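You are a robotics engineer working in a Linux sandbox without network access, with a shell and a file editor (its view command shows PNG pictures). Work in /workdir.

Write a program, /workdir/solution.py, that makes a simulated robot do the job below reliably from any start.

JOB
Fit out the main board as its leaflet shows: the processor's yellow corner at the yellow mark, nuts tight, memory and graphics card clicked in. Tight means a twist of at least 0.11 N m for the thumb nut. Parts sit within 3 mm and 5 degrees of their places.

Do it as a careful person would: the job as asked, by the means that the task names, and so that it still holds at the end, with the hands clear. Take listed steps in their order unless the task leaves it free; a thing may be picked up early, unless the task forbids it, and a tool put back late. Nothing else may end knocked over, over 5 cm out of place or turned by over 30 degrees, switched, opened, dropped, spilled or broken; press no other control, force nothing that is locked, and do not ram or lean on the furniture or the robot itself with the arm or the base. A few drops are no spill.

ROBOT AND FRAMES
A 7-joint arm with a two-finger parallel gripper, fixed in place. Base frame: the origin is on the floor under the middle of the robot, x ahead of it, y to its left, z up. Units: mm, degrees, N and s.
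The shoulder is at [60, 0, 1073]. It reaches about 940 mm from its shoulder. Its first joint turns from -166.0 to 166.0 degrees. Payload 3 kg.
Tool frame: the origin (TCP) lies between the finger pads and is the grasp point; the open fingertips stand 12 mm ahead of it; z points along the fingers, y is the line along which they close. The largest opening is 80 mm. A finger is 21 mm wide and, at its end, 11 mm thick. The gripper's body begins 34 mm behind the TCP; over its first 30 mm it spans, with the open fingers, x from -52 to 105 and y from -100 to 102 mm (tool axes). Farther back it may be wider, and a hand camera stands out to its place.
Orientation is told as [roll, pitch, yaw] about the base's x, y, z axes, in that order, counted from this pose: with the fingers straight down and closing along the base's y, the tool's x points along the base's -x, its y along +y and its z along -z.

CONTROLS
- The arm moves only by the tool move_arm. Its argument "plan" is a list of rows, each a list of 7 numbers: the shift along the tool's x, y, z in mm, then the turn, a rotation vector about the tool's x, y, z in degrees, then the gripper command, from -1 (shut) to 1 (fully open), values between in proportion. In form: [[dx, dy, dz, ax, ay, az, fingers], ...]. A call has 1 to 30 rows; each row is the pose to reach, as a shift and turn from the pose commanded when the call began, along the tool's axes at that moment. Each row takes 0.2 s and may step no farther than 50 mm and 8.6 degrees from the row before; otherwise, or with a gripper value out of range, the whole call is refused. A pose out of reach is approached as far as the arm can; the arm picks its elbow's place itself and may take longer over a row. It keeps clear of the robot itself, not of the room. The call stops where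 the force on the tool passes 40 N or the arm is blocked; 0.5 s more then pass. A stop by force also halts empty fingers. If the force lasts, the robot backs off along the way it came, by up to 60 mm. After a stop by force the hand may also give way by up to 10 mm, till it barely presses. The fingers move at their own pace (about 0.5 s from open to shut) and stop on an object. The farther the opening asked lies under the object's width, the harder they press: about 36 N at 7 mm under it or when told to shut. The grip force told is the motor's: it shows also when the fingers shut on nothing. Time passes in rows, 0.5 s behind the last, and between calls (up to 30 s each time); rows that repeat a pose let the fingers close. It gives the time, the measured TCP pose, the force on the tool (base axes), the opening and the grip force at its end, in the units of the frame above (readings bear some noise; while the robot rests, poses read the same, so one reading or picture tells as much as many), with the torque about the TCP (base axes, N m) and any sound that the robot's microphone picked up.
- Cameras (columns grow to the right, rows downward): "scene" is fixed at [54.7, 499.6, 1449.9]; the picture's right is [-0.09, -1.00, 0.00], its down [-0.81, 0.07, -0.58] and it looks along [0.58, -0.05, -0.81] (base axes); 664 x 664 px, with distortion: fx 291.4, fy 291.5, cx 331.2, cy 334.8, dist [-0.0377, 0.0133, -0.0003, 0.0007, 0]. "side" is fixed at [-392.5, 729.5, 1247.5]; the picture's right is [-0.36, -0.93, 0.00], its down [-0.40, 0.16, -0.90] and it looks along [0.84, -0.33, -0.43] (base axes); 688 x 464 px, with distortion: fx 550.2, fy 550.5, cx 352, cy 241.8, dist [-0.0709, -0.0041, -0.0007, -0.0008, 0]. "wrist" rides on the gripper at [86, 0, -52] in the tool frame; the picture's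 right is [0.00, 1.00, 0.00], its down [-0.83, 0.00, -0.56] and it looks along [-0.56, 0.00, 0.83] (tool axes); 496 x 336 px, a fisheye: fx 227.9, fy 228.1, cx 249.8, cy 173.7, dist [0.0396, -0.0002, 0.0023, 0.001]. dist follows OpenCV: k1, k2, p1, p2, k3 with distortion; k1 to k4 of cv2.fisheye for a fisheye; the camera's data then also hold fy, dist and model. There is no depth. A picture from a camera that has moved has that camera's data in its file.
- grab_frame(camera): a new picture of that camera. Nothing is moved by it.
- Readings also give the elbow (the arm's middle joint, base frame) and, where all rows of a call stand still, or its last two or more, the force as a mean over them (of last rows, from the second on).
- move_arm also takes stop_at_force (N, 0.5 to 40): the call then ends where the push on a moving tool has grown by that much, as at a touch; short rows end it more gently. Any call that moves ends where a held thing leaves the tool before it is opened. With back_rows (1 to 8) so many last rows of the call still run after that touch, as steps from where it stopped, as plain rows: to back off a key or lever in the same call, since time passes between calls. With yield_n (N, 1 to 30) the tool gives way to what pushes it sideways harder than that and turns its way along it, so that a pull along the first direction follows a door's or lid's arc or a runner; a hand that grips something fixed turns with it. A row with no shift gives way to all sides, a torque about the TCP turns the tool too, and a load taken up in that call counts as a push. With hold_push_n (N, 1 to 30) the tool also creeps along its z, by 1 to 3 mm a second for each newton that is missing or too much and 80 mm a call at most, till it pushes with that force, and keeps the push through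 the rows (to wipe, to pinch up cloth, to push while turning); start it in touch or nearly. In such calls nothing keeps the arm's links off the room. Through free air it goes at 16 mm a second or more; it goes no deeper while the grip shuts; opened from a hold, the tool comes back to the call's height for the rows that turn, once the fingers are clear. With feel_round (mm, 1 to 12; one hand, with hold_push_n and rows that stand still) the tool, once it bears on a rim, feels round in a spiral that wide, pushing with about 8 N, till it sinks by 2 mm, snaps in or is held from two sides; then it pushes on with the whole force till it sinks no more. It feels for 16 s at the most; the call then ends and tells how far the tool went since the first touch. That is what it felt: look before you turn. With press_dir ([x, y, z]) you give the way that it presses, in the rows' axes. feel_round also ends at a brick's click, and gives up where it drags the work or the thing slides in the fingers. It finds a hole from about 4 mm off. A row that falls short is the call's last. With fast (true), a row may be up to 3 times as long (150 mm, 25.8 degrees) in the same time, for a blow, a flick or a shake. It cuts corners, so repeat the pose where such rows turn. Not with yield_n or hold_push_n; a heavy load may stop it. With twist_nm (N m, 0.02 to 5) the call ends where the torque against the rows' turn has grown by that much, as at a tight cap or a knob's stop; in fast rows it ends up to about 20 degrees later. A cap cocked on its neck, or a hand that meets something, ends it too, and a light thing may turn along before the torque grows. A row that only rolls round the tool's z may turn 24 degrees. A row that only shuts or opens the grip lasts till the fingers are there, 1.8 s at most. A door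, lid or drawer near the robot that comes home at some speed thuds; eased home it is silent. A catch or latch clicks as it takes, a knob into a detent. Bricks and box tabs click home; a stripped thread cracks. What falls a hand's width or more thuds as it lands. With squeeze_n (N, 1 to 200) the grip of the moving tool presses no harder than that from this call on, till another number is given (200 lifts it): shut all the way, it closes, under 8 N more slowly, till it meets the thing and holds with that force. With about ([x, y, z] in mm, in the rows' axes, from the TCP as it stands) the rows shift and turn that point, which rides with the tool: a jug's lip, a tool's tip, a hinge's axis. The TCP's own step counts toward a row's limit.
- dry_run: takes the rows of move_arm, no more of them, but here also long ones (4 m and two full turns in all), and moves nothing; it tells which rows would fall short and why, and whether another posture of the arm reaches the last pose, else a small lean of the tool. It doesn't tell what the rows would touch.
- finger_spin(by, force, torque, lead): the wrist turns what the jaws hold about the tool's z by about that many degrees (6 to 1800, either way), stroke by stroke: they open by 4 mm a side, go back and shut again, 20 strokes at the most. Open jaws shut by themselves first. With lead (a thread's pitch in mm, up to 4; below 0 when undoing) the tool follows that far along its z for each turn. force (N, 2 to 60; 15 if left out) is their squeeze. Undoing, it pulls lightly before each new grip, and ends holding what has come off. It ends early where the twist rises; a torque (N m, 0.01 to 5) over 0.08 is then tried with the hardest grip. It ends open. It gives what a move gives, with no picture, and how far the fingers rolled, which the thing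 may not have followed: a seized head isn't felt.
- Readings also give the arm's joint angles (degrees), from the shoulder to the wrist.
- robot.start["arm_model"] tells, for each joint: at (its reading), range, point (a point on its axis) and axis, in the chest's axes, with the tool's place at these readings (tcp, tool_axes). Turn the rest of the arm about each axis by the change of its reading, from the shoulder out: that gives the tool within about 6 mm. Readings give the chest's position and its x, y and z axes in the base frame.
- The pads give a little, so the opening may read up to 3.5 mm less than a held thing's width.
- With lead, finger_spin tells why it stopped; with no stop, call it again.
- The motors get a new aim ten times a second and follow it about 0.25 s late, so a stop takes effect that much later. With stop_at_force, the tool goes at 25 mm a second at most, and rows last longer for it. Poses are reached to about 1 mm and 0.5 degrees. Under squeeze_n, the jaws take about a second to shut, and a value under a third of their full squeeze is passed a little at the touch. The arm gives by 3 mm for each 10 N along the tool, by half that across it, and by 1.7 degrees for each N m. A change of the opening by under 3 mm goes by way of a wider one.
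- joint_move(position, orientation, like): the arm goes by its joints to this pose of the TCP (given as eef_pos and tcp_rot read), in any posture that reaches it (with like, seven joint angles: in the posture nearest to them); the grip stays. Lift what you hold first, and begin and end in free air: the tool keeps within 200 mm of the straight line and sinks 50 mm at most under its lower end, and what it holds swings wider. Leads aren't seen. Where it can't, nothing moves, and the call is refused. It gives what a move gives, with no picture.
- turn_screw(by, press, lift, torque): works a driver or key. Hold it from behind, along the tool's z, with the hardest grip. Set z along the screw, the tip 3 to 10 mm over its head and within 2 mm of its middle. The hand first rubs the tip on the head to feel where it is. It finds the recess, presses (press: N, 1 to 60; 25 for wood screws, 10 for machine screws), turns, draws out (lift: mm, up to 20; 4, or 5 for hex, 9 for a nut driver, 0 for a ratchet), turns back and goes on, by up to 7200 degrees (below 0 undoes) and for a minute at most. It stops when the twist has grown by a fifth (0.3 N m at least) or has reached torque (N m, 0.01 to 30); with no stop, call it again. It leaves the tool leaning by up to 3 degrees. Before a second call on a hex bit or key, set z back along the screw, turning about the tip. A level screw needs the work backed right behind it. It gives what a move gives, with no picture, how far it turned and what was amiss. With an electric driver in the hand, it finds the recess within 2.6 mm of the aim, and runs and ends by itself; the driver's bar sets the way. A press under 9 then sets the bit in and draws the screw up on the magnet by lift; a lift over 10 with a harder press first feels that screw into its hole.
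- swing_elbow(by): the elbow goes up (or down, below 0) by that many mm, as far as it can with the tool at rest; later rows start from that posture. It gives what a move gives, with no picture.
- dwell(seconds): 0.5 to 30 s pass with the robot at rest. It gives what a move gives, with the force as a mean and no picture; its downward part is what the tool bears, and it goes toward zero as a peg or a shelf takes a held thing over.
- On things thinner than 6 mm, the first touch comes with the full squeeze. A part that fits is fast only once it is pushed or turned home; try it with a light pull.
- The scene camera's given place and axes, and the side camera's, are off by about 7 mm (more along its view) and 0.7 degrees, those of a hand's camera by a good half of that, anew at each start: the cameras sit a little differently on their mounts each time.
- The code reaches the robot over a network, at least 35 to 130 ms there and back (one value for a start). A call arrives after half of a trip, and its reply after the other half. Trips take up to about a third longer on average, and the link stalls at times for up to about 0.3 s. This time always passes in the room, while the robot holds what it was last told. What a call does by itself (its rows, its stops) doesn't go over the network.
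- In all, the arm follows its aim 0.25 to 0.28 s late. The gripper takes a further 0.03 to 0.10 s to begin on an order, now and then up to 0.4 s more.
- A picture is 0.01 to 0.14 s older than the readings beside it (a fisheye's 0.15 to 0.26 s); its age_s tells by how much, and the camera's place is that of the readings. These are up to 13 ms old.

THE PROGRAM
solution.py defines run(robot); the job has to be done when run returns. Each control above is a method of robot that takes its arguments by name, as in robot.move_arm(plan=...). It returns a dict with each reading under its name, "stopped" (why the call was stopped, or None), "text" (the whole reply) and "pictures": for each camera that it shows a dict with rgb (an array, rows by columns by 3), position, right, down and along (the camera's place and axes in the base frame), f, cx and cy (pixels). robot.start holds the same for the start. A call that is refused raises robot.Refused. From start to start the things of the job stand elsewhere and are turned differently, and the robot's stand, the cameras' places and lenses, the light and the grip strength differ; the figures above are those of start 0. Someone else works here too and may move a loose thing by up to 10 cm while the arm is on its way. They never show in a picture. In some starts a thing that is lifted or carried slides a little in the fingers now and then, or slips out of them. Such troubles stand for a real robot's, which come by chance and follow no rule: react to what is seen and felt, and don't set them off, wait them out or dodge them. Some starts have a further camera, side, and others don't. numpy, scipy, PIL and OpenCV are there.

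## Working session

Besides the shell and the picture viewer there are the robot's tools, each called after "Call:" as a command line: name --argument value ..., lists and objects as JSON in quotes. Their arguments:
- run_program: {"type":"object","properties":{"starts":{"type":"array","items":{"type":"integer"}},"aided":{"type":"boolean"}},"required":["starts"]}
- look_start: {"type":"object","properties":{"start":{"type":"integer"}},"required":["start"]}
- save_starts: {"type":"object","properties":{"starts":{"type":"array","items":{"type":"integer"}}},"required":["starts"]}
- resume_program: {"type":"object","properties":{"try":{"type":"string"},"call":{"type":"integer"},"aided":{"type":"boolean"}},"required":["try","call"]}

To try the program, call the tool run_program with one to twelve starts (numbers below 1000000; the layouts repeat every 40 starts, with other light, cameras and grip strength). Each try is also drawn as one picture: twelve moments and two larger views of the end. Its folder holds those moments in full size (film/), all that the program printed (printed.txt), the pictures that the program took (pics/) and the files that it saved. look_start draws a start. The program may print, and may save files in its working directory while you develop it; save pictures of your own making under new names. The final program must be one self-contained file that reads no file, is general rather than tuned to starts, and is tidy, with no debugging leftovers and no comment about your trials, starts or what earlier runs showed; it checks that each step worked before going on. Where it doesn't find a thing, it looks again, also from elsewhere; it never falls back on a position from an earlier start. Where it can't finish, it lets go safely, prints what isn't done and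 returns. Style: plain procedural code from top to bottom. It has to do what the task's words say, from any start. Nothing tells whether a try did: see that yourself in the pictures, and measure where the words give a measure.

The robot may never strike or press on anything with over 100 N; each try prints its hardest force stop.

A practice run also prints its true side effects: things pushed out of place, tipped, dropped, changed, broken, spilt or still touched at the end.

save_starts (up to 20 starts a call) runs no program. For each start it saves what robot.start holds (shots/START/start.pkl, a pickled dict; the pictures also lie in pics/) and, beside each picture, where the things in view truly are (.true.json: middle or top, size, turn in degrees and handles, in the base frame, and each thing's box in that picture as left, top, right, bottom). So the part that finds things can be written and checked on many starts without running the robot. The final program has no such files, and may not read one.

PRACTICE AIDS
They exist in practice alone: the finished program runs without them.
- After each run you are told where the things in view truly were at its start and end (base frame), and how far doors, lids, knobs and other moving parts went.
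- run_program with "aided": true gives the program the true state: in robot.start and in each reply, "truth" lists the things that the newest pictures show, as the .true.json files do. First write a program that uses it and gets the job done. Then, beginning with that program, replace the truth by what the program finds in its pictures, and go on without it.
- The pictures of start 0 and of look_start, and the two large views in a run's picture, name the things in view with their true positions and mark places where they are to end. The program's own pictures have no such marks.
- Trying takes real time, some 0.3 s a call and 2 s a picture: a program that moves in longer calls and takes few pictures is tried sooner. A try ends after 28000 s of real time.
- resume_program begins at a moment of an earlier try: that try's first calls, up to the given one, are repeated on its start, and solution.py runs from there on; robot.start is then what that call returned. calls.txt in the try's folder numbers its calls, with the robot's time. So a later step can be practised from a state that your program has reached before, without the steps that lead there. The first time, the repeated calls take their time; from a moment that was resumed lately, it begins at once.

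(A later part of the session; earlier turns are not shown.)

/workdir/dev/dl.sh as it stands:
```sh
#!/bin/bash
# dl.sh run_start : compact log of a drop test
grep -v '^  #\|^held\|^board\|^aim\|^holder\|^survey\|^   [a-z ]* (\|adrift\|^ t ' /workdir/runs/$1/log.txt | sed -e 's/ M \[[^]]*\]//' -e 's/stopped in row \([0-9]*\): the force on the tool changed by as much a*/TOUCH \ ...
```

Call:
run_program --starts '[334,337,339,340,341,342,343,344,345,346,347,348]'

```text
start 334: the program ran to its end; ended at 2590 s after 705 calls; force stops 0; side effects: kp cap4 tipped; kp cap4 was pushed out of place; kp cap2 was pushed out of place; picture: runs/038_start334/film.png
truly, at the start (base frame, mm): main board middle [587.0, 380.0, 765.0], turned -105.0 degrees; processor middle [321.0, 479.0, 760.0], turned -46.0 degrees; water block middle [441.0, 555.0, 764.0], turned 119.0 degrees; thumb nut middle [184.0, 511.0, 753.0], turned -145.0 degrees; thumb nut middle [258.0, 575.0, 762.0], turned -1.0 degrees; thumb nut middle [248.0, 419.0, 753.0], turned -112.0 degrees; thumb nut middle [297.0, 563.0, 762.0], turned -114.0 degrees; memory stick middle [292.0, 673.0, 769.0], turned -46.0 degrees; memory stick middle [327.0, 637.0, 769.0], turned -46.0 degrees; graphics card middle [457.0, 679.0, 805.0], turned -46.0 degrees; parts holder middle [365.0, 606.0, 759.0], turned -46.0 degrees
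truly, at the end (base frame, mm): main board middle [586.0, 380.0, 765.0], turned -105.0 degrees; processor middle [563.0, 386.0, 773.0], turned -105.0 degrees; water block middle [563.0, 387.0, 787.0], turned 75.0 degrees; thumb nut middle [590.0, 339.0, 797.0], turned -161.0 degrees; thumb nut middle [610.0, 414.0, 797.0], turned -41.0 degrees; thumb nut middle [535.0, 434.0, 797.0], turned -130.0 degrees; thumb nut middle [515.0, 358.0, 797.0], turned 138.0 degrees; memory stick middle [434.0, 347.0, 743.0], turned 170.0 degrees; memory stick middle [580.0, 453.0, 790.0], turned -105.0 degrees; graphics card middle [765.0, 319.0, 758.0], turned -95.0 degrees; parts holder middle [350.0, 593.0, 759.0], turned -46.0 degrees; glue stick middle [396.0, 841.0, 788.0], turned -45.0 degrees; arcade stick case middle [73.0, 794.0, 786.0], turned -45.0 degrees; cotton bud pot middle [453.0, 919.0, 787.0], turned -45.0 degrees; leaflet middle [704.0, 718.0, 873.0], turned -43.0 degrees
Stopped: the arm was stopped on its way. after drop 3
Stopped: the graphics card cannot be raised where it lies. after drop 4
END drops 4 [0, 0, 0, 0, 0, 0, 0, 3, 2]
END real 6983 cpu 1208 {'grab_frame': (189, 228), 'move_arm': (512, 900), 'finger_spin': (4, 61)} fitted 8

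start 337: the program ran to its end; ended at 2210 s after 563 calls; force stops 0; side effects: none; picture: runs/038_start337/film.png
truly, at the start (base frame, mm): main board middle [564.0, 284.0, 765.0], turned -35.0 degrees; processor middle [351.0, 417.0, 760.0], turned -50.0 degrees; water block middle [433.0, 505.0, 767.0], turned -50.0 degrees; thumb nut middle [267.0, 462.0, 762.0], turned 41.0 degrees; thumb nut middle [221.0, 456.0, 753.0], turned -151.0 degrees; thumb nut middle [343.0, 315.0, 753.0], turned -61.0 degrees; thumb nut middle [311.0, 452.0, 762.0], turned -50.0 degrees; memory stick middle [338.0, 612.0, 769.0], turned -50.0 degrees; memory stick middle [370.0, 574.0, 769.0], turned -50.0 degrees; graphics card middle [494.0, 616.0, 805.0], turned -50.0 degrees
truly, at the end (base frame, mm): main board middle [564.0, 285.0, 765.0], turned -35.0 degrees; processor middle [550.0, 265.0, 773.0], turned -35.0 degrees; water block middle [550.0, 266.0, 787.0], turned -35.0 degrees; thumb nut middle [560.0, 211.0, 797.0], turned -17.0 degrees; thumb nut middle [496.0, 256.0, 797.0], turned 148.0 degrees; thumb nut middle [541.0, 319.0, 797.0], turned -151.0 degrees; thumb nut middle [605.0, 274.0, 797.0], turned -98.0 degrees; memory stick middle [639.0, 280.0, 784.0], turned -12.0 degrees; memory stick middle [494.0, 305.0, 790.0], turned -35.0 degrees; graphics card middle [619.0, 474.0, 764.0], turned -40.0 degrees; parts holder middle [392.0, 523.0, 759.0], turned -54.0 degrees; glue stick middle [467.0, 771.0, 788.0], turned -45.0 degrees; arcade stick case middle [144.0, 723.0, 786.0], turned -45.0 degrees; cotton bud pot middle [523.0, 849.0, 787.0], turned -45.0 degrees; leaflet middle [770.0, 614.0, 873.0], turned -49.0 degrees
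Stopped: the hand met something on its way to the memory stick. after drop 1
Stopped: the graphics card cannot be raised where it lies. after drop 2
END drops 2 [0, 0, 0, 0, 0, 0, 0, 3, 2]
END real 6206 cpu 1067 {'grab_frame': (164, 192), 'move_arm': (395, 703), 'finger_spin': (4, 57)} fitted 8

start 339: the program ran to its end; ended at 6749 s after 1111 calls; force stops 0; side effects: none; picture: runs/038_start339/film.png
truly, at the start (base frame, mm): main board middle [636.0, 368.0, 765.0], turned -45.0 degrees; processor middle [374.0, 438.0, 760.0], turned -46.0 degrees; water block middle [479.0, 502.0, 764.0], turned 8.0 degrees; thumb nut middle [144.0, 601.0, 753.0], turned 134.0 degrees; thumb nut middle [269.0, 650.0, 753.0], turned -83.0 degrees; thumb nut middle [304.0, 523.0, 762.0], turned 7.0 degrees; thumb nut middle [321.0, 447.0, 762.0], turned 129.0 degrees; memory stick middle [346.0, 632.0, 769.0], turned -46.0 degrees; memory stick middle [381.0, 596.0, 769.0], turned -46.0 degrees; graphics card middle [502.0, 647.0, 805.0], turned -46.0 degrees; parts holder middle [418.0, 565.0, 759.0], turned -46.0 degrees
truly, at the end (base frame, mm): main board middle [636.0, 368.0, 765.0], turned -45.0 degrees; processor middle [619.0, 351.0, 773.0], turned -45.0 degrees; water block middle [619.0, 351.0, 787.0], turned -45.0 degrees; thumb nut middle [619.0, 406.0, 797.0], turned 50.0 degrees; thumb nut middle [674.0, 351.0, 797.0], turned 136.0 degrees; thumb nut middle [619.0, 295.0, 797.0], turned -19.0 degrees; thumb nut middle [564.0, 350.0, 797.0], turned 71.0 degrees; memory stick middle [677.0, 291.0, 788.0], turned 135.0 degrees; memory stick middle [570.0, 399.0, 790.0], turned -45.0 degrees; graphics card middle [696.0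, 495.0, 787.0], turned -78.0 degrees; keycap middle [814.0, 244.0, 746.0], turned -39.0 degrees; keycap middle [775.0, 205.0, 746.0], turned -50.0 degrees; keycap middle [736.0, 166.0, 746.0], turned -39.0 degrees; keycap middle [697.0, 127.0, 746.0], turned -50.0 degrees; keycap middle [851.0, 207.0, 746.0], turned -45.0 degrees; keycap middle [812.0, 168.0, 746.0], turned -42.0 degrees
Stopped: the memory stick is no longer where it was seen. after drop 2
Stopped: no graphics card was found. after drop 3
END drops 3 [0, 0, 0, 0, 0, 0, 0, 3, 2]
END real 11923 cpu 4586 {'grab_frame': (408, 454), 'move_arm': (699, 1925), 'finger_spin': (4, 59)} fitted 8

start 340: the program ran to its end; ended at 3065 s after 724 calls; force stops 0; side effects: none; picture: runs/038_start340/film.png
truly, at the start (base frame, mm): main board middle [482.0, 377.0, 765.0], turned -142.0 degrees; processor middle [316.0, 505.0, 760.0], turned -46.0 degrees; water block middle [416.0, 608.0, 767.0], turned 164.0 degrees; thumb nut middle [238.0, 624.0, 762.0], turned 57.0 degrees; thumb nut middle [141.0, 552.0, 753.0], turned 40.0 degrees; thumb nut middle [223.0, 577.0, 762.0], turned 56.0 degrees; thumb nut middle [247.0, 542.0, 762.0], turned -83.0 degrees; memory stick middle [289.0, 699.0, 769.0], turned -46.0 degrees; memory stick middle [324.0, 663.0, 769.0], turned -46.0 degrees; graphics card middle [445.0, 714.0, 805.0], turned -46.0 degrees; arcade stick case middle [37.0, 829.0, 786.0], turned -45.0 degrees
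truly, at the end (base frame, mm): main board middle [481.0, 377.0, 765.0], turned -141.0 degrees; processor middle [466.0, 395.0, 773.0], turned -142.0 degrees; water block middle [466.0, 395.0, 787.0], turned -141.0 degrees; thumb nut middle [521.0, 389.0, 797.0], turned -2.0 degrees; thumb nut middle [472.0, 450.0, 797.0], turned -44.0 degrees; thumb nut middle [411.0, 401.0, 797.0], turned -89.0 degrees; thumb nut middle [460.0, 341.0, 797.0], turned 151.0 degrees; memory stick middle [388.0, 496.0, 752.0], turned -46.0 degrees; memory stick middle [519.0, 438.0, 790.0], turned -141.0 degrees; graphics card middle [381.0, 538.0, 783.0], turned -83.0 degrees; keycap middle [630.0, 202.0, 746.0], turned -39.0 degrees; keycap middle [669.0, 240.0, 746.0], turned -50.0 degrees; parts holder middle [336.0, 606.0, 759.0], turned -46.0 degrees; keycap middle [591.0, 163.0, 746.0], turned -50.0 degrees; keycap middle [708.0, 279.0, 746.0], turned -39.0 degrees; keycap middle [667.0, 165.0, 746.0], turned -45.0 degrees
Stopped: the hand met something on its way to the memory stick. after drop 3
Stopped: no graphics card was found. after drop 4
END drops 4 [0, 0, 0, 0, 0, 0, 0, 3, 2]
END real 7813 cpu 1591 {'grab_frame': (182, 217), 'move_arm': (538, 1069), 'finger_spin': (4, 64)} fitted 8

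start 341: the program ran to its end; ended at 2643 s after 786 calls; force stops 0; side effects: none; picture: runs/038_start341/film.png
truly, at the start (base frame, mm): main board middle [612.0, 391.0, 765.0], turned -49.0 degrees; processor middle [405.0, 490.0, 760.0], turned -45.0 degrees; water block middle [496.0, 545.0, 764.0], turned 124.0 degrees; thumb nut middle [305.0, 600.0, 762.0], turned -116.0 degrees; thumb nut middle [180.0, 637.0, 753.0], turned -164.0 degrees; thumb nut middle [337.0, 547.0, 762.0], turned -45.0 degrees; thumb nut middle [314.0, 512.0, 753.0], turned -155.0 degrees; memory stick middle [374.0, 684.0, 769.0], turned -45.0 degrees; memory stick middle [410.0, 648.0, 769.0], turned -45.0 degrees; graphics card middle [530.0, 701.0, 805.0], turned -45.0 degrees; keycap middle [733.0, 163.0, 746.0], turned -50.0 degrees; keycap middle [769.0, 126.0, 746.0], turned -42.0 degrees; keycap middle [771.0, 202.0, 746.0], turned -39.0 degrees; keycap middle [808.0, 165.0, 746.0], turned -45.0 degrees
truly, at the end (base frame, mm): main board middle [611.0, 390.0, 765.0], turned -50.0 degrees; processor middle [593.0, 375.0, 773.0], turned -50.0 degrees; water block middle [594.0, 375.0, 787.0], turned 130.0 degrees; thumb nut middle [589.0, 319.0, 797.0], turned 111.0 degrees; thumb nut middle [648.0, 370.0, 797.0], turned 64.0 degrees; thumb nut middle [538.0, 379.0, 797.0], turned -164.0 degrees; thumb nut middle [597.0, 429.0, 797.0], turned 130.0 degrees; memory stick middle [637.0, 326.0, 782.0], turned -50.0 degrees; memory stick middle [548.0, 427.0, 790.0], turned -50.0 degrees; graphics card middle [639.0, 597.0, 768.0], turned -49.0 degrees; parts holder middle [398.0, 569.0, 759.0], turned -45.0 degrees; glue stick middle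 [502.0, 877.0, 788.0], turned -45.0 degrees; arcade stick case middle [179.0, 829.0, 786.0], turned -45.0 degrees; leaflet middle [734.0, 733.0, 873.0], turned -48.0 degrees
Stopped: the memory stick cannot be reached where it lies. after drop 3
Stopped: the graphics card cannot be raised where it lies. after drop 5
END drops 5 [0, 0, 0, 0, 0, 0, 0, 3, 2]
END real 6634 cpu 1088 {'grab_frame': (191, 237), 'move_arm': (591, 969), 'finger_spin': (4, 73)} fitted 8

start 342: the program ran to its end; ended at 2372 s after 602 calls; force stops 0; side effects: none; picture: runs/038_start342/film.png
truly, at the start (base frame, mm): main board middle [548.0, 537.0, 765.0], turned -134.0 degrees; processor middle [299.0, 566.0, 760.0], turned -39.0 degrees; water block middle [346.0, 639.0, 765.0], turned -128.0 degrees; thumb nut middle [163.0, 782.0, 753.0], turned 57.0 degrees; thumb nut middle [101.0, 708.0, 753.0], turned -65.0 degrees; thumb nut middle [114.0, 633.0, 753.0], turned 149.0 degrees; thumb nut middle [170.0, 574.0, 753.0], turned 7.0 degrees; memory stick middle [249.0, 756.0, 769.0], turned -39.0 degrees; memory stick middle [287.0, 724.0, 769.0], turned -39.0 degrees; graphics card middle [402.0, 789.0, 805.0], turned -39.0 degrees
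truly, at the end (base frame, mm): main board middle [538.0, 528.0, 765.0], turned -132.0 degrees; processor middle [520.0, 543.0, 773.0], turned -132.0 degrees; water block middle [520.0, 544.0, 787.0], turned -132.0 degrees; thumb nut middle [575.0, 547.0, 797.0], turned -98.0 degrees; thumb nut middle [523.0, 489.0, 797.0], turned -158.0 degrees; thumb nut middle [465.0, 541.0, 797.0], turned -8.0 degrees; thumb nut middle [517.0, 599.0, 797.0], turned -64.0 degrees; memory stick middle [474.0, 492.0, 790.0], turned -132.0 degrees; memory stick middle [566.0, 595.0, 790.0], turned -132.0 degrees; graphics card middle [436.0, 728.0, 780.0], turned -43.0 degrees; leaflet middle [625.0, 828.0, 873.0], turned -41.0 degrees; parts holder middle [271.0, 629.0, 759.0], turned -40.0 degrees; keycap middle [708.0, 350.0, 746.0], turned -39.0 degrees; keycap middle [669.0, 311.0, 746.0], turned -50.0 degrees; keycap middle [630.0, 272.0, 746.0], turned -39.0 degrees; keycap middle [745.0, 313.0, 746.0], turned -45.0 degrees
Stopped: no graphics card was found. after drop 3
END drops 3 [0, 0, 0, 0, 0, 0, 0, 3, 2]
END real 6884 cpu 1178 {'grab_frame': (139, 174), 'move_arm': (459, 876), 'finger_spin': (4, 62)} fitted 8

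start 343: the program ran to its end; ended at 2256 s after 554 calls; force stops 0; side effects: none; picture: runs/038_start343/film.png
truly, at the start (base frame, mm): main board middle [682.0, 441.0, 765.0], turned 43.0 degrees; processor middle [382.0, 457.0, 760.0], turned -42.0 degrees; water block middle [465.0, 567.0, 767.0], turned -62.0 degrees; thumb nut middle [204.0, 591.0, 753.0], turned 140.0 degrees; thumb nut middle [221.0, 505.0, 753.0], turned 170.0 degrees; thumb nut middle [277.0, 483.0, 753.0], turned 118.0 degrees; thumb nut middle [374.0, 524.0, 762.0], turned 174.0 degrees; memory stick middle [342.0, 649.0, 769.0], turned -42.0 degrees; memory stick middle [379.0, 615.0, 769.0], turned -42.0 degrees; graphics card middle [496.0, 674.0, 805.0], turned -42.0 degrees; parts holder middle [418.0, 586.0, 759.0], turned -42.0 degrees
truly, at the end (base frame, mm): main board middle [643.0, 399.0, 765.0], turned 43.0 degrees; processor middle [659.0, 382.0, 773.0], turned 43.0 degrees; water block middle [659.0, 383.0, 787.0], turned 43.0 degrees; thumb nut middle [661.0, 437.0, 797.0], turned 41.0 degrees; thumb nut middle [604.0, 384.0, 797.0], turned 52.0 degrees; thumb nut middle [714.0, 380.0, 797.0], turned 1.0 degrees; thumb nut middle [657.0, 327.0, 797.0], turned 135.0 degrees; memory stick middle [710.0, 429.0, 790.0], turned 43.0 degrees; memory stick middle [609.0, 335.0, 790.0], turned 43.0 degrees; graphics card middle [530.0, 549.0, 782.0], turned 5.0 degrees; keycap middle [814.0, 244.0, 746.0], turned -39.0 degrees; keycap middle [775.0, 205.0, 746.0], turned -50.0 degrees; keycap middle [736.0, 166.0, 746.0], turned -39.0 degrees; leaflet middle [803.0, 701.0, 873.0], turned -44.0 degrees; parts holder middle [402.0, 570.0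, 759.0], turned -43.0 degrees; keycap middle [851.0, 207.0, 746.0], turned -45.0 degrees
Stopped: no graphics card was found. after drop 4
END drops 4 [0, 0, 0, 0, 0, 0, 0, 3, 2]
END real 6684 cpu 1153 {'grab_frame': (135, 160), 'move_arm': (415, 792), 'finger_spin': (4, 58)} fitted 8

start 344: the program ran to its end; ended at 2415 s after 508 calls; force stops 0; side effects: none; picture: runs/038_start344/film.png
truly, at the start (base frame, mm): main board middle [571.0, 282.0, 765.0], turned -46.0 degrees; processor middle [299.0, 384.0, 760.0], turned -45.0 degrees; water block middle [441.0, 423.0, 759.0], turned -164.0 degrees; thumb nut middle [275.0, 670.0, 753.0], turned -51.0 degrees; thumb nut middle [220.0, 613.0, 753.0], turned -151.0 degrees; thumb nut middle [297.0, 495.0, 762.0], turned 68.0 degrees; thumb nut middle [216.0, 480.0, 762.0], turned 141.0 degrees; memory stick middle [268.0, 577.0, 769.0], turned -45.0 degrees; memory stick middle [304.0, 542.0, 769.0], turned -45.0 degrees; graphics card middle [424.0, 595.0, 805.0], turned -45.0 degrees; arcade stick case middle [73.0, 723.0, 786.0], turned -45.0 degrees; parts holder middle [342.0, 511.0, 759.0], turned -45.0 degrees
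truly, at the end (base frame, mm): main board middle [570.0, 282.0, 765.0], turned -46.0 degrees; processor middle [553.0, 265.0, 773.0], turned -46.0 degrees; water block middle [552.0, 266.0, 787.0], turned 133.0 degrees; thumb nut middle [554.0, 320.0, 797.0], turned -134.0 degrees; thumb nut middle [551.0, 210.0, 797.0], turned 124.0 degrees; thumb nut middle [608.0, 264.0, 797.0], turned -97.0 degrees; thumb nut middle [497.0, 266.0, 797.0], turned 68.0 degrees; memory stick middle [442.0, 387.0, 743.0], turned -58.0 degrees; memory stick middle [505.0, 315.0, 790.0], turned -46.0 degrees; graphics card middle [473.0, 434.0, 778.0], turned -42.0 degrees; keycap middle [743.0, 173.0, 746.0], turned -39.0 degrees; keycap middle [665.0, 95.0, 746.0], turned -39.0 degrees; keycap middle [626.0, 57.0, 746.0], turned -50.0 degrees; keycap middle [741.0, 98.0, 746.0], turned -42.0 degrees; keycap middle [780.0, 136.0, 746.0], turned -45.0 degrees; keycap middle [702.0, 59.0, 746.0], turned -45.0 degrees
Stopped: the memory stick cannot be reached where it lies. after drop 2
Stopped: no graphics card was found. after drop 4
END drops 4 [0, 0, 0, 0, 0, 0, 0, 3, 2]
END real 7341 cpu 1412 {'grab_frame': (153, 190), 'move_arm': (351, 782), 'finger_spin': (4, 63)} fitted 8

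start 345: the program ran to its end; ended at 3117 s after 676 calls; force stops 0; side effects: none; picture: runs/038_start345/film.png
truly, at the start (base frame, mm): main board middle [508.0, 414.0, 765.0], turned -37.0 degrees; processor middle [249.0, 449.0, 760.0], turned -45.0 degrees; water block middle [323.0, 545.0, 767.0], turned -45.0 degrees; thumb nut middle [120.0, 663.0, 753.0], turned 155.0 degrees; thumb nut middle [92.0, 616.0, 753.0], turned 42.0 degrees; thumb nut middle [104.0, 504.0, 753.0], turned 72.0 degrees; thumb nut middle [232.0, 498.0, 762.0], turned 174.0 degrees; memory stick middle [218.0, 643.0, 769.0], turned -45.0 degrees; memory stick middle [254.0, 608.0, 769.0], turned -45.0 degrees; graphics card middle [374.0, 661.0, 805.0], turned -45.0 degrees; keycap middle [556.0, 127.0, 746.0], turned -50.0 degrees; keycap middle [595.0, 166.0, 746.0], turned -39.0 degrees; keycap middle [634.0, 205.0, 746.0], turned -50.0 degrees; keycap middle [593.0, 91.0, 746.0], turned -42.0 degrees; keycap middle [631.0, 129.0, 746.0], turned -45.0 degrees; keycap middle [672.0, 244.0, 746.0], turned -39.0 degrees
truly, at the end (base frame, mm): main board middle [508.0, 414.0, 765.0], turned -37.0 degrees; processor middle [493.0, 395.0, 773.0], turned -37.0 degrees; water block middle [494.0, 395.0, 787.0], turned -37.0 degrees; thumb nut middle [485.0, 450.0, 797.0], turned 40.0 degrees; thumb nut middle [501.0, 340.0, 797.0], turned -33.0 degrees; thumb nut middle [548.0, 403.0, 797.0], turned -4.0 degrees; thumb nut middle [439.0, 387.0, 797.0], turned 87.0 degrees; memory stick middle [437.0, 451.0, 788.0], turned -37.0 degrees; memory stick middle [438.0, 436.0, 790.0], turned -37.0 degrees; graphics card middle [367.0, 554.0, 784.0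], turned -35.0 degrees; keycap middle [672.0, 244.0, 746.0], turned -39.0 degrees; keycap middle [634.0, 205.0, 746.0], turned -50.0 degrees; parts holder middle [292.0, 577.0, 759.0], turned -45.0 degrees; keycap middle [595.0, 166.0, 746.0], turned -39.0 degrees; keycap middle [709.0, 207.0, 746.0], turned -45.0 degrees; leaflet middle [621.0, 739.0, 873.0], turned -50.0 degrees
Stopped: the memory stick is no longer where it was seen. after drop 1
Stopped: no graphics card was found. after drop 3
END drops 3 [0, 0, 0, 0, 0, 0, 0, 3, 2]
END real 7989 cpu 1775 {'grab_frame': (241, 270), 'move_arm': (431, 938), 'finger_spin': (4, 60)} fitted 8

start 346: the program ran to its end; ended at 1353 s after 553 calls; force stops 0; side effects: mb gpu is still touched; picture: runs/038_start346/film.png
truly, at the start (base frame, mm): main board middle [641.0, 488.0, 765.0], turned -149.0 degrees; processor middle [370.0, 525.0, 760.0], turned -45.0 degrees; water block middle [444.0, 621.0, 767.0], turned -45.0 degrees; thumb nut middle [349.0, 799.0, 753.0], turned 72.0 degrees; thumb nut middle [271.0, 730.0, 753.0], turned 172.0 degrees; thumb nut middle [288.0, 555.0, 762.0], turned -85.0 degrees; thumb nut middle [252.0, 563.0, 753.0], turned -45.0 degrees; memory stick middle [339.0, 719.0, 769.0], turned -45.0 degrees; memory stick middle [374.0, 684.0, 769.0], turned -45.0 degrees; graphics card middle [494.0, 737.0, 805.0], turned -45.0 degrees; parts holder middle [412.0, 653.0, 759.0], turned -45.0 degrees; keycap middle [697.0, 198.0, 746.0], turned -50.0 degrees; keycap middle [736.0, 237.0, 746.0], turned -39.0 degrees
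truly, at the end (base frame, mm): main board middle [606.0, 463.0, 765.0], turned -143.0 degrees; processor middle [592.0, 482.0, 773.0], turned -142.0 degrees; water block middle [592.0, 482.0, 787.0], turned 38.0 degrees; thumb nut middle [646.0, 475.0, 797.0], turned 179.0 degrees; thumb nut middle [584.0, 428.0, 797.0], turned 61.0 degrees; thumb nut middle [599.0, 537.0, 797.0], turned -87.0 degrees; thumb nut middle [537.0, 489.0, 797.0], turned 1.0 degrees; memory stick middle [537.0, 441.0, 790.0], turned -143.0 degrees; memory stick middle [647.0, 524.0, 790.0], turned -143.0 degrees; graphics card middle [587.0, 368.0, 913.0], turned 32.0 degrees; keycap middle [736.0, 237.0, 746.0], turned -39.0 degrees; keycap middle [697.0, 198.0, 746.0], turned -50.0 degrees; keycap middle [775.0, 276.0, 746.0], turned -50.0 degrees; keycap middle [814.0, 315.0, 746.0], turned -39.0 degrees; keycap middle [773.0, 200.0, 746.0], turned -45.0 degrees; keycap middle [734.0, 161.0, 746.0], turned -42.0 degrees
Stopped: the arm was stopped on its way. after drop 4
END drops 4 [0, 0, 0, 0, 0, 0, 0, 3, 2]
END real 1482 cpu 190 {'grab_frame': (105, 128), 'move_arm': (444, 623), 'finger_spin': (4, 62)} fitted 8

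start 347: the program ran to its end; ended at 2832 s after 676 calls; force stops 1, the hardest at 40 N; side effects: none; picture: runs/038_start347/film.png
truly, at the start (base frame, mm): main board middle [541.0, 309.0, 765.0], turned -69.0 degrees; processor middle [334.0, 419.0, 760.0], turned -45.0 degrees; water block middle [406.0, 553.0, 766.0], turned 134.0 degrees; thumb nut middle [170.0, 561.0, 753.0], turned 74.0 degrees; thumb nut middle [119.0, 544.0, 753.0], turned 171.0 degrees; thumb nut middle [191.0, 454.0, 753.0], turned 131.0 degrees; thumb nut middle [245.0, 435.0, 753.0], turned -154.0 degrees; memory stick middle [304.0, 613.0, 769.0], turned -45.0 degrees; memory stick middle [339.0, 577.0, 769.0], turned -45.0 degrees; graphics card middle [459.0, 631.0, 805.0], turned -45.0 degrees; parts holder middle [377.0, 547.0, 759.0], turned -45.0 degrees; arcade stick case middle [108.0, 759.0, 786.0], turned -45.0 degrees
truly, at the end (base frame, mm): main board middle [541.0, 309.0, 765.0], turned -68.0 degrees; processor middle [519.0, 300.0, 773.0], turned -68.0 degrees; water block middle [519.0, 300.0, 787.0], turned 112.0 degrees; thumb nut middle [496.0, 249.0, 797.0], turned -32.0 degrees; thumb nut middle [569.0, 278.0, 797.0], turned 16.0 degrees; thumb nut middle [468.0, 322.0, 797.0], turned 10.0 degrees; thumb nut middle [540.0, 351.0, 797.0], turned 25.0 degrees; memory stick middle [360.0, 517.0, 755.0], turned -32.0 degrees; memory stick middle [493.0, 364.0, 790.0], turned -68.0 degrees; graphics card middle [554.0, 695.0, 758.0], turned -52.0 degrees; keycap middle [701.0, 131.0, 746.0], turned -39.0 degrees; keycap middle [740.0, 170.0, 746.0], turned -50.0 degrees; keycap middle [662.0, 92.0, 746.0], turned -50.0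 degrees; keycap middle [779.0, 209.0, 746.0], turned -39.0 degrees; keycap middle [738.0, 94.0, 746.0], turned -45.0 degrees; keycap middle [776.0, 133.0, 746.0], turned -42.0 degrees
Stopped: the memory stick cannot be reached where it lies. after drop 3
Stopped: no graphics card was found. after drop 4
END drops 4 [0, 0, 0, 0, 0, 0, 0, 3, 2]
END real 7642 cpu 1534 {'grab_frame': (191, 229), 'move_arm': (481, 927), 'finger_spin': (4, 68)} fitted 8

start 348: the program ran to its end; ended at 2409 s after 621 calls; force stops 0; side effects: none; picture: runs/038_start348/film.png
truly, at the start (base frame, mm): main board middle [723.0, 344.0, 765.0], turned 57.0 degrees; processor middle [442.0, 443.0, 760.0], turned -45.0 degrees; water block middle [561.0, 504.0, 762.0], turned -23.0 degrees; thumb nut middle [240.0, 517.0, 753.0], turned -60.0 degrees; thumb nut middle [340.0, 618.0, 753.0], turned -133.0 degrees; thumb nut middle [391.0, 524.0, 762.0], turned 129.0 degrees; thumb nut middle [421.0, 507.0, 762.0], turned -66.0 degrees; memory stick middle [411.0, 637.0, 769.0], turned -45.0 degrees; memory stick middle [446.0, 601.0, 769.0], turned -45.0 degrees; graphics card middle [566.0, 655.0, 805.0], turned -45.0 degrees; keycap middle [733.0, 92.0, 746.0], turned -50.0 degrees
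truly, at the end (base frame, mm): main board middle [698.0, 314.0, 765.0], turned 53.0 degrees; processor middle [717.0, 300.0, 773.0], turned 53.0 degrees; water block middle [717.0, 301.0, 787.0], turned -127.0 degrees; thumb nut middle [771.0, 308.0, 797.0], turned 178.0 degrees; thumb nut middle [662.0, 292.0, 797.0], turned 92.0 degrees; thumb nut middle [709.0, 355.0, 797.0], turned 77.0 degrees; thumb nut middle [725.0, 245.0, 797.0], turned -162.0 degrees; memory stick middle [758.0, 356.0, 790.0], turned 53.0 degrees; memory stick middle [676.0, 245.0, 790.0], turned 53.0 degrees; graphics card middle [623.0, 489.0, 764.0], turned 46.0 degrees; keycap middle [810.0, 170.0, 746.0], turned -50.0 degrees; keycap middle [849.0, 209.0, 746.0], turned -39.0 degrees; keycap middle [771.0, 131.0, 746.0], turned -39.0 degrees; keycap middle [733.0, 92.0, 746.0], turned -50.0 degrees; keycap middle [847.0, 133.0, 746.0], turned -42.0 degrees; keycap middle [886.0, 172.0, 746.0], turned -45.0 degrees
Stopped: no graphics card was found. after drop 5
END drops 5 [0, 0, 0, 0, 0, 0, 0, 3, 2]
END real 6829 cpu 1169 {'grab_frame': (147, 179), 'move_arm': (470, 848), 'finger_spin': (4, 59)} fitted 8
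```

```bash
cd /workdir; for n in 334 337 339 340 341 344 345 347; do echo "#### $n"; dev/dl.sh 038_start$n 125 | awk '/DROPPED memory/{buf=""} {buf=buf "\n" $0} /^Stopped/{print buf; exit}' | grep -v '^down\|^lean \|^spin\|^fitted?\|^scoop\|^on top\|^drawn\|^$' | sed -e 's/memory stick/ms/' | cut -c1-118 | head -24; done
```

```text
#### 334
DROPPED ms row 17 of 17 (545.00 321.20 855.90 | yaw -14.80 tilt 179.46)
see ms (525.08 329.42 781.33 | yaw -106.31 tilt 89.27) [0.6, 0.58] fallen
direct 1175 slide 1250.6144218659215
TROUBLE the ms cannot be reached where it lies
see ms (524.96 329.44 781.21 | yaw -106.48 tilt 88.47) [0.61, 0.59] fallen
direct 1143 slide 1214.1715490929148
TROUBLE the ms cannot be reached where it lies
see ms (525.13 329.78 780.95 | yaw -106.32 tilt 87.79) [0.57, 0.55] fallen
direct 1134 slide 1202.770710748075
TROUBLE the ms cannot be reached where it lies
see ms (524.96 329.66 781.16 | yaw -106.29 tilt 87.50) [0.57, 0.55] fallen
direct 1074 slide 1141.935270849452
TROUBLE the ms cannot be reached where it lies
see ms (525.10 329.66 781.23 | yaw -106.36 tilt 87.30) [0.57, 0.55] fallen
direct 1050 slide 1117.140779136545
TROUBLE the ms cannot be reached where it lies
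see ms (525.24 329.78 781.00 | yaw -106.13 tilt 87.00) [0.55, 0.53] fallen
direct 1057 slide 299.66566820000287
slide ms [-46.43  12.16   0.  ] [-46.43  12.16   0.  ] 12 (525.24 329.78 796.92 | yaw 75.00 tilt 0.00)
see ms (487.28 339.78 783.46 | yaw -107.17 tilt 88.95) [0.63, (0.31)] fallen
grasp ms 165 (-11.24 -22.49 0.00 | -74.54 60.36 -60.36) w 41 53 tool (467.02 346.25 796.87 | yaw -17.07 tilt 6.37)
see ms (487.34 339.71 783.55 | yaw -107.01 tilt 89.12) [0.6, (0.25)] fallen
shut t 1583.6 F [-0.01, 0.05, 0.0] w 40.1 28.0 |  
   STOP pick_up/move/follow/<genexpr>/send stopped in row 7: the held thing left the tool; the commanded pose is now t
#### 337
DROPPED ms row 20 of 20 (606.20 226.20 833.80 | yaw 54.80 tilt 179.68)
see ms (606.61 231.09 780.96 | yaw -35.29 tilt 96.41) [0.51, (0.39)] fallen
direct 1014 slide 1090.326557222179
TROUBLE the ms cannot be reached where it lies
see ms (606.43 231.36 781.07 | yaw -35.23 tilt 96.32) [0.51, 0.39] fallen
direct 1025 slide 1101.099862376325
TROUBLE the ms cannot be reached where it lies
see ms (725.32 609.85 776.08 | yaw 158.66 tilt 78.49) [(-0.07), 0.37] fallen
TROUBLE the ms is no longer where it was seen
see ms (606.35 231.37 780.94 | yaw -35.23 tilt 96.38) [0.51, (0.43)] fallen
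direct 1026 slide 1102.291215918367
TROUBLE the ms cannot be reached where it lies
see ms (606.42 231.13 781.00 | yaw -35.31 tilt 96.40) [0.53, (0.44)] fallen
direct 1024 slide 353.2573680166562
slide ms [23.06 32.69  0.  ] [23.06 32.69  0.  ] 8 (606.42 231.13 797.21 | yaw -30.00 tilt 0.00)
see ms (626.41 258.76 781.55 | yaw -35.58 tilt 90.83) [0.56, 0.54] fallen
direct 804 slide 240.37457462722264
slide ms [6.34 8.99 0.  ] [6.34 8.99 0.  ] 8 (626.41 258.76 797.46 | yaw -30.00 tilt 0.00)
see ms (632.17 267.07 782.18 | yaw -35.70 tilt 90.80) [0.53, 0.52] fallen
grasp ms 156 (-3.00 20.00 -0.00 | -69.28 69.28 -69.28) w 41 53 tool (643.69 283.04 786.77 | yaw 54.37 tilt 4.68)
see ms (632.15 267.08 782.17 | yaw -35.79 tilt 90.62) [0.55, 0.53] fallen
shut t 1226.4 F [0.47, -0.11, -0.12] w 40.2 20.4 |  
   STOP touch_down/travel/follow/<genexpr>/send stopped in row 4: the held thing left the tool; the commanded pose is 
TROUBLE the arm was stopped on its way
#### 339
DROPPED ms row 19 of 19 (668.30 302.80 836.50 | yaw 44.70 tilt 179.78)
see ms (676.91 290.87 790.67 | yaw -44.70 tilt 164.15) [0.48, 0.37] fallen
grasp ms 85 (0.00 0.00 -18.00 | 0.00 -0.00 -90.00) w 7 19 tool (680.39 287.39 807.98 | yaw 45.32 tilt 15.85)
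see ms (676.91 290.87 790.67 | yaw -44.70 tilt 164.13) [0.39, (0.29)] fallen
TROUBLE the ms is no longer where it was seen
see ms (672.72 786.91 754.57 | yaw -55.98 tilt 105.44) [(-0.02), 0.28] fallen
TROUBLE the ms is no longer where it was seen
see ms (81.29 757.50 766.33 | yaw -134.96 tilt 20.75) [0.17, 0.41] fallen
TROUBLE the ms is no longer where it was seen
see ms (2.06 799.35 773.03 | yaw -134.93 tilt 74.76) [0.14, 0.19] fallen
TROUBLE the ms is no longer where it was seen
see ms (677.69 290.36 789.55 | yaw -44.74 tilt 163.37) [0.46, (0.33)] fallen
TROUBLE the ms is no longer where it was seen
see ms (679.72 288.17 785.22 | yaw -44.42 tilt 160.39) [(0.37), (0.26)] fallen
TROUBLE the ms is no longer where it was seen
see ms (554.54 830.37 764.19 | yaw 33.33 tilt 90.00) [(0.06), 0.16] fallen
TROUBLE the ms is no longer where it was seen
Stopped: the ms is no longer where it was seen. after drop 2
#### 340
DROPPED ms row 6 of 6 (343.50 550.90 866.40 | yaw 80.30 tilt 179.60)
see ms (341.32 610.65 752.35 | yaw 144.68 tilt 88.71) [0.64, 0.62] fallen
direct 322 slide 396.9384447072317
grasp ms 322 (9.40 20.00 -0.00 | -69.28 -69.28 69.28) w 41 53 tool (329.58 594.46 761.76 | yaw 54.68 tilt 1.29)
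see ms (341.67 610.43 752.43 | yaw 144.64 tilt 90.74) [0.6, 0.59] fallen
shut t 1159.2 F [0.11, -0.13, -0.04] w 39.9 40.3 |  
touch down (-0.17 -1.09 -1.00 | 0.16 -0.03 0.28) t 1171.5 F [-0.3, 0.0, -0.7] w 39.9 40.3 | TOUCH 9 
see ms (307.58 678.81 761.51 | yaw 133.90 tilt 53.60) [(0.57), (0.55)] fallen
grasp ms 70 (4.11 0.00 8.21 | -96.18 -96.18 46.91) w 29 41 tool (310.47 675.80 769.69 | yaw 43.90 tilt 1.60)
see ms (307.98 678.32 761.03 | yaw 133.68 tilt 51.63) [(0.5), (0.48)] fallen
shut t 1229.0 F [-0.2, -0.18, -0.48] w 6.3 34.8 |  
touch down (0.66 0.73 -1.51 | 0.30 0.30 0.12) t 1241.1 F [0.1, -0.2, -0.2] w 6.3 34.7 | TOUCH 15 
anew (1.11 -0.27 12.46 | 127.43 127.10 -0.05) 0.28
shut t 1245.4 F [0.07, 0.11, 0.19] w 6.1 41.6 |  
REGAINED ms
slid? 0.29 0.33
TROUBLE the ms is not seen in the hand
slid? 0.27 0.36
TROUBLE the ms is not seen in the hand
touch down (-0.49 0.08 0.00 | -0.30 -0.00 0.00) t 1277.5 F [-0.3, -0.5, -0.3] w 6.1 41.2 | TOUCH 10 
see ms (411.93 521.39 752.57 | yaw 134.04 tilt 88.52) [0.69, 0.67] fallen
direct 327 slide 403.31908103474467
grasp ms 327 (11.24 -22.49 0.00 | -74.54 -60.36 60.36) w 41 53 tool (427.90 537.23 763.82 | yaw 44.03 tilt 12.04)
see ms (412.23 520.92 752.60 | yaw 134.07 tilt 90.84) [0.63, 0.61] fallen
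#### 341
DROPPED ms row 20 of 20 (637.00 321.20 834.80 | yaw 40.20 tilt 179.59)
see ms (637.31 320.72 781.76 | yaw -40.58 tilt 56.26) [(0.25), (0.56)] fallen
direct 973 slide 260.08869137620934
slide ms [-14.9  10.1   0. ] [-14.9  10.1   0. ] 6 (637.31 320.72 802.63 | yaw 45.00 tilt 0.00)
see ms (635.35 324.00 779.11 | yaw -46.26 tilt 47.20) [(0.2), (0.49)] fallen
direct 835 slide 528.5441842884835
slide ms [-11.59   7.85   0.  ] [-11.59   7.85   0.  ] 0 (635.35 324.00 802.61 | yaw 45.00 tilt 0.00)
see ms (641.53 317.88 785.07 | yaw -46.41 tilt 30.75) [(0.15), (0.47)] fallen
direct 543 slide 176.0520566296176
slide ms [-13.09  15.12   0.  ] [-13.09  15.12   0.  ] 0 (641.53 317.88 816.42 | yaw 45.00 tilt 0.00)
TROUBLE the ms is not felt where it was seen
see ms (633.04 326.73 783.52 | yaw -46.03 tilt 64.82) [(0.51), (0.53)] fallen
direct 985 slide 897.9898418016305
slide ms [9.08 7.85 0.  ] [9.08 7.85 0.  ] 0 (633.04 326.73 802.26 | yaw 45.00 tilt 0.00)
see ms (637.64 325.17 780.32 | yaw -45.68 tilt 57.86) [(0.32), (0.59)] fallen
direct 1131 slide 1024.088942583248
slide ms [-0.94  4.91  0.  ] [-0.94  4.91  0.  ] 0 (637.64 325.17 800.93 | yaw 45.00 tilt 0.00)
see ms (637.36 325.12 780.39 | yaw -45.32 tilt 56.28) [0.59, (0.57)] fallen
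direct 1108 slide 947.3319288541968
slide ms [10.1 14.9  0. ] [10.1 14.9  0. ] 4 (637.36 325.12 801.17 | yaw 60.00 tilt 0.00)
see ms (637.32 325.11 780.32 | yaw -45.76 tilt 58.01) [(0.21), (0.57)] fallen
direct 1109 slide 1034.6582215841286
slide ms [-2.62  3.03  0.  ] [-2.62  3.03  0.  ] 0 (637.32 325.11 800.91 | yaw 45.00 tilt 0.00)
see ms (637.57 324.87 780.27 | yaw -45.76 tilt 56.25) [(0.61), (0.56)] fallen
#### 344
DROPPED ms row 12 of 12 (488.20 334.90 864.90 | yaw 44.70 tilt 180.00)
see ms (441.57 389.69 743.63 | yaw -55.71 tilt 88.74) [0.61, 0.6] fallen
direct 639 slide 624.8014734197252
slide ms [ 0.02 -7.    0.  ] [ 0.02 -7.    0.  ] 13 (438.67 392.60 761.68 | yaw 135.00 tilt 20.00)
see ms (441.50 387.66 743.66 | yaw -55.75 tilt 88.49) [0.62, 0.6] fallen
direct 620 slide 632.0897533573426
TROUBLE the ms cannot be reached where it lies
see ms (441.61 387.54 743.76 | yaw -55.77 tilt 88.70) [0.63, 0.61] fallen
direct 560 slide 616.8979694201381
TROUBLE the ms cannot be reached where it lies
see ms (441.49 387.63 743.65 | yaw -55.72 tilt 88.73) [0.62, 0.61] fallen
direct 611 slide 619.1241264750668
TROUBLE the ms cannot be reached where it lies
see ms (441.44 387.69 743.49 | yaw -55.75 tilt 88.56) [0.61, 0.6] fallen
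direct 614 slide 641.5029246867863
TROUBLE the ms cannot be reached where it lies
see ms (441.69 387.58 743.36 | yaw -55.73 tilt 88.45) [0.62, 0.6] fallen
direct 653 slide 653.1961431331071
TROUBLE the ms cannot be reached where it lies
see ms (441.54 387.55 743.80 | yaw -55.76 tilt 88.75) [0.63, 0.61] fallen
direct 564 slide 619.6103139081928
TROUBLE the ms cannot be reached where it lies
see ms (441.52 387.35 743.58 | yaw -55.76 tilt 88.66) [0.62, 0.6] fallen
direct 574 slide 633.4382358925861
#### 345
DROPPED ms row 13 of 13 (486.10 407.00 862.40 | yaw 51.30 tilt 179.49)
see ms (676.75 792.52 754.66 | yaw -71.47 tilt 78.69) [(0.02), 0.21] fallen
TROUBLE the ms is no longer where it was seen
see ms (440.54 451.55 781.17 | yaw -37.24 tilt 86.16) [-0.03, (0.3)] fallen
TROUBLE the ms is no longer where it was seen
see ms (548.58 834.53 767.62 | yaw -12.98 tilt 103.12) [0.15, 0.24] fallen
TROUBLE the ms is no longer where it was seen
see ms (603.08 707.43 763.13 | yaw 123.95 tilt 177.37) [0.15, 0.19] fallen
TROUBLE the ms is no longer where it was seen
see ms (505.97 783.08 765.63 | yaw 128.19 tilt 94.23) [(-0.12), 0.31] fallen
TROUBLE the ms is no longer where it was seen
see ms (-50.72 755.41 765.66 | yaw -135.04 tilt 3.81) [0.14, 0.37] fallen
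TROUBLE the ms is no longer where it was seen
see ms (548.65 813.89 759.35 | yaw -61.79 tilt 89.01) [(0.2), 0.25] fallen
TROUBLE the ms is no longer where it was seen
Stopped: the ms is no longer where it was seen. after drop 1
#### 347
DROPPED ms row 7 of 7 (408.10 448.00 866.20 | yaw 35.00 tilt 179.68)
see ms (359.54 516.85 754.37 | yaw -31.69 tilt 77.57) [(0.7), (0.68)] fallen
direct 906 slide 981.7195912039465
TROUBLE the ms cannot be reached where it lies
see ms (359.41 516.88 754.43 | yaw -31.74 tilt 77.53) [(0.69), (0.68)] fallen
direct 903 slide 979.3112213050633
TROUBLE the ms cannot be reached where it lies
see ms (359.36 516.94 754.64 | yaw -31.72 tilt 77.56) [(0.71), (0.69)] fallen
direct 898 slide 974.2952482436649
TROUBLE the ms cannot be reached where it lies
see ms (359.42 516.89 754.77 | yaw -31.71 tilt 77.09) [(0.7), (0.68)] fallen
direct 861 slide 937.233267772406
TROUBLE the ms cannot be reached where it lies
see ms (359.40 516.91 754.60 | yaw -31.75 tilt 77.45) [(0.7), (0.68)] fallen
direct 892 slide 967.8166207673355
TROUBLE the ms cannot be reached where it lies
see ms (359.38 516.92 754.85 | yaw -31.79 tilt 77.12) [(0.71), (0.69)] fallen
direct 852 slide 927.9559498014902
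TROUBLE the ms cannot be reached where it lies
see ms (359.37 516.96 754.71 | yaw -31.70 tilt 77.28) [(0.71), (0.69)] fallen
direct 887 slide 962.5306017282537
TROUBLE the ms cannot be reached where it lies
Stopped: the ms cannot be reached where it lies. after drop 3
```

```bash
cd /workdir && tail -32 runs/038_start346/log.txt | cut -c1-330 | sed -e 's/ M \[[^]]*\]//' | head -20; grep -h "STOP.*40 N" runs/038*/log.txt | cut -c1-300
```

```text
  #92 t=1272
see graphics card (441.75 678.86 805.25 | yaw -45.71 tilt 0.41) [0.89] 
shut t 1283.8 F [0.3, -0.04, 0.43] w 37.2 22.2 |  
DROPPED graphics card row 34 of 34 (624.50 432.50 920.20 | yaw -175.70 tilt 179.86)
  #93 t=1300
board (0.00 0.00 0.00 | 0.00 0.00 -0.00) 0.0
  #94 t=1302
  #95 t=1304
  #96 t=1307
  #97 t=1310
  #98 t=1312
  #99 t=1317
  #100 t=1325
   adrift (4.55 -5.92 3.72 | -0.26 0.14 0.47) {}
  #101 t=1335
TROUBLE the main board was not found
 t 1335.4 F [0.38, -0.79, -4.21] w 37.2 21.8 |  
TROUBLE the arm was stopped on its way
 t 1343.7 F [-1.3, -0.1, -4.4] w 37.2 22.0 |  {'out of reach, approached as far as the arm can': 'row 6 (row 6: joint 1 at its end (1 is at the shoulder); short by 4.0 mm and 0.0 degrees)'}
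TROUBLE the arm was stopped on its way
   STOP persist/install/set_in/push_down/send stopped in row 7: the force on the tool passed its limit at 40 N (the readings are from after the stop); the commanded pose is now the measured one 1, the hardest at 40 N t 67.3 [-0.6, 0.0, 1.5] [519.0, 300.2, 783.0]
   STOP pick_up/move/follow/<genexpr>/send stopped in row 4: the held thing left the tool; the commanded pose is now the measured one 1, the hardest at 40 N t 685.4 [0.0, -0.1, -0.2] [499.9, 312.8, 827.3]
```

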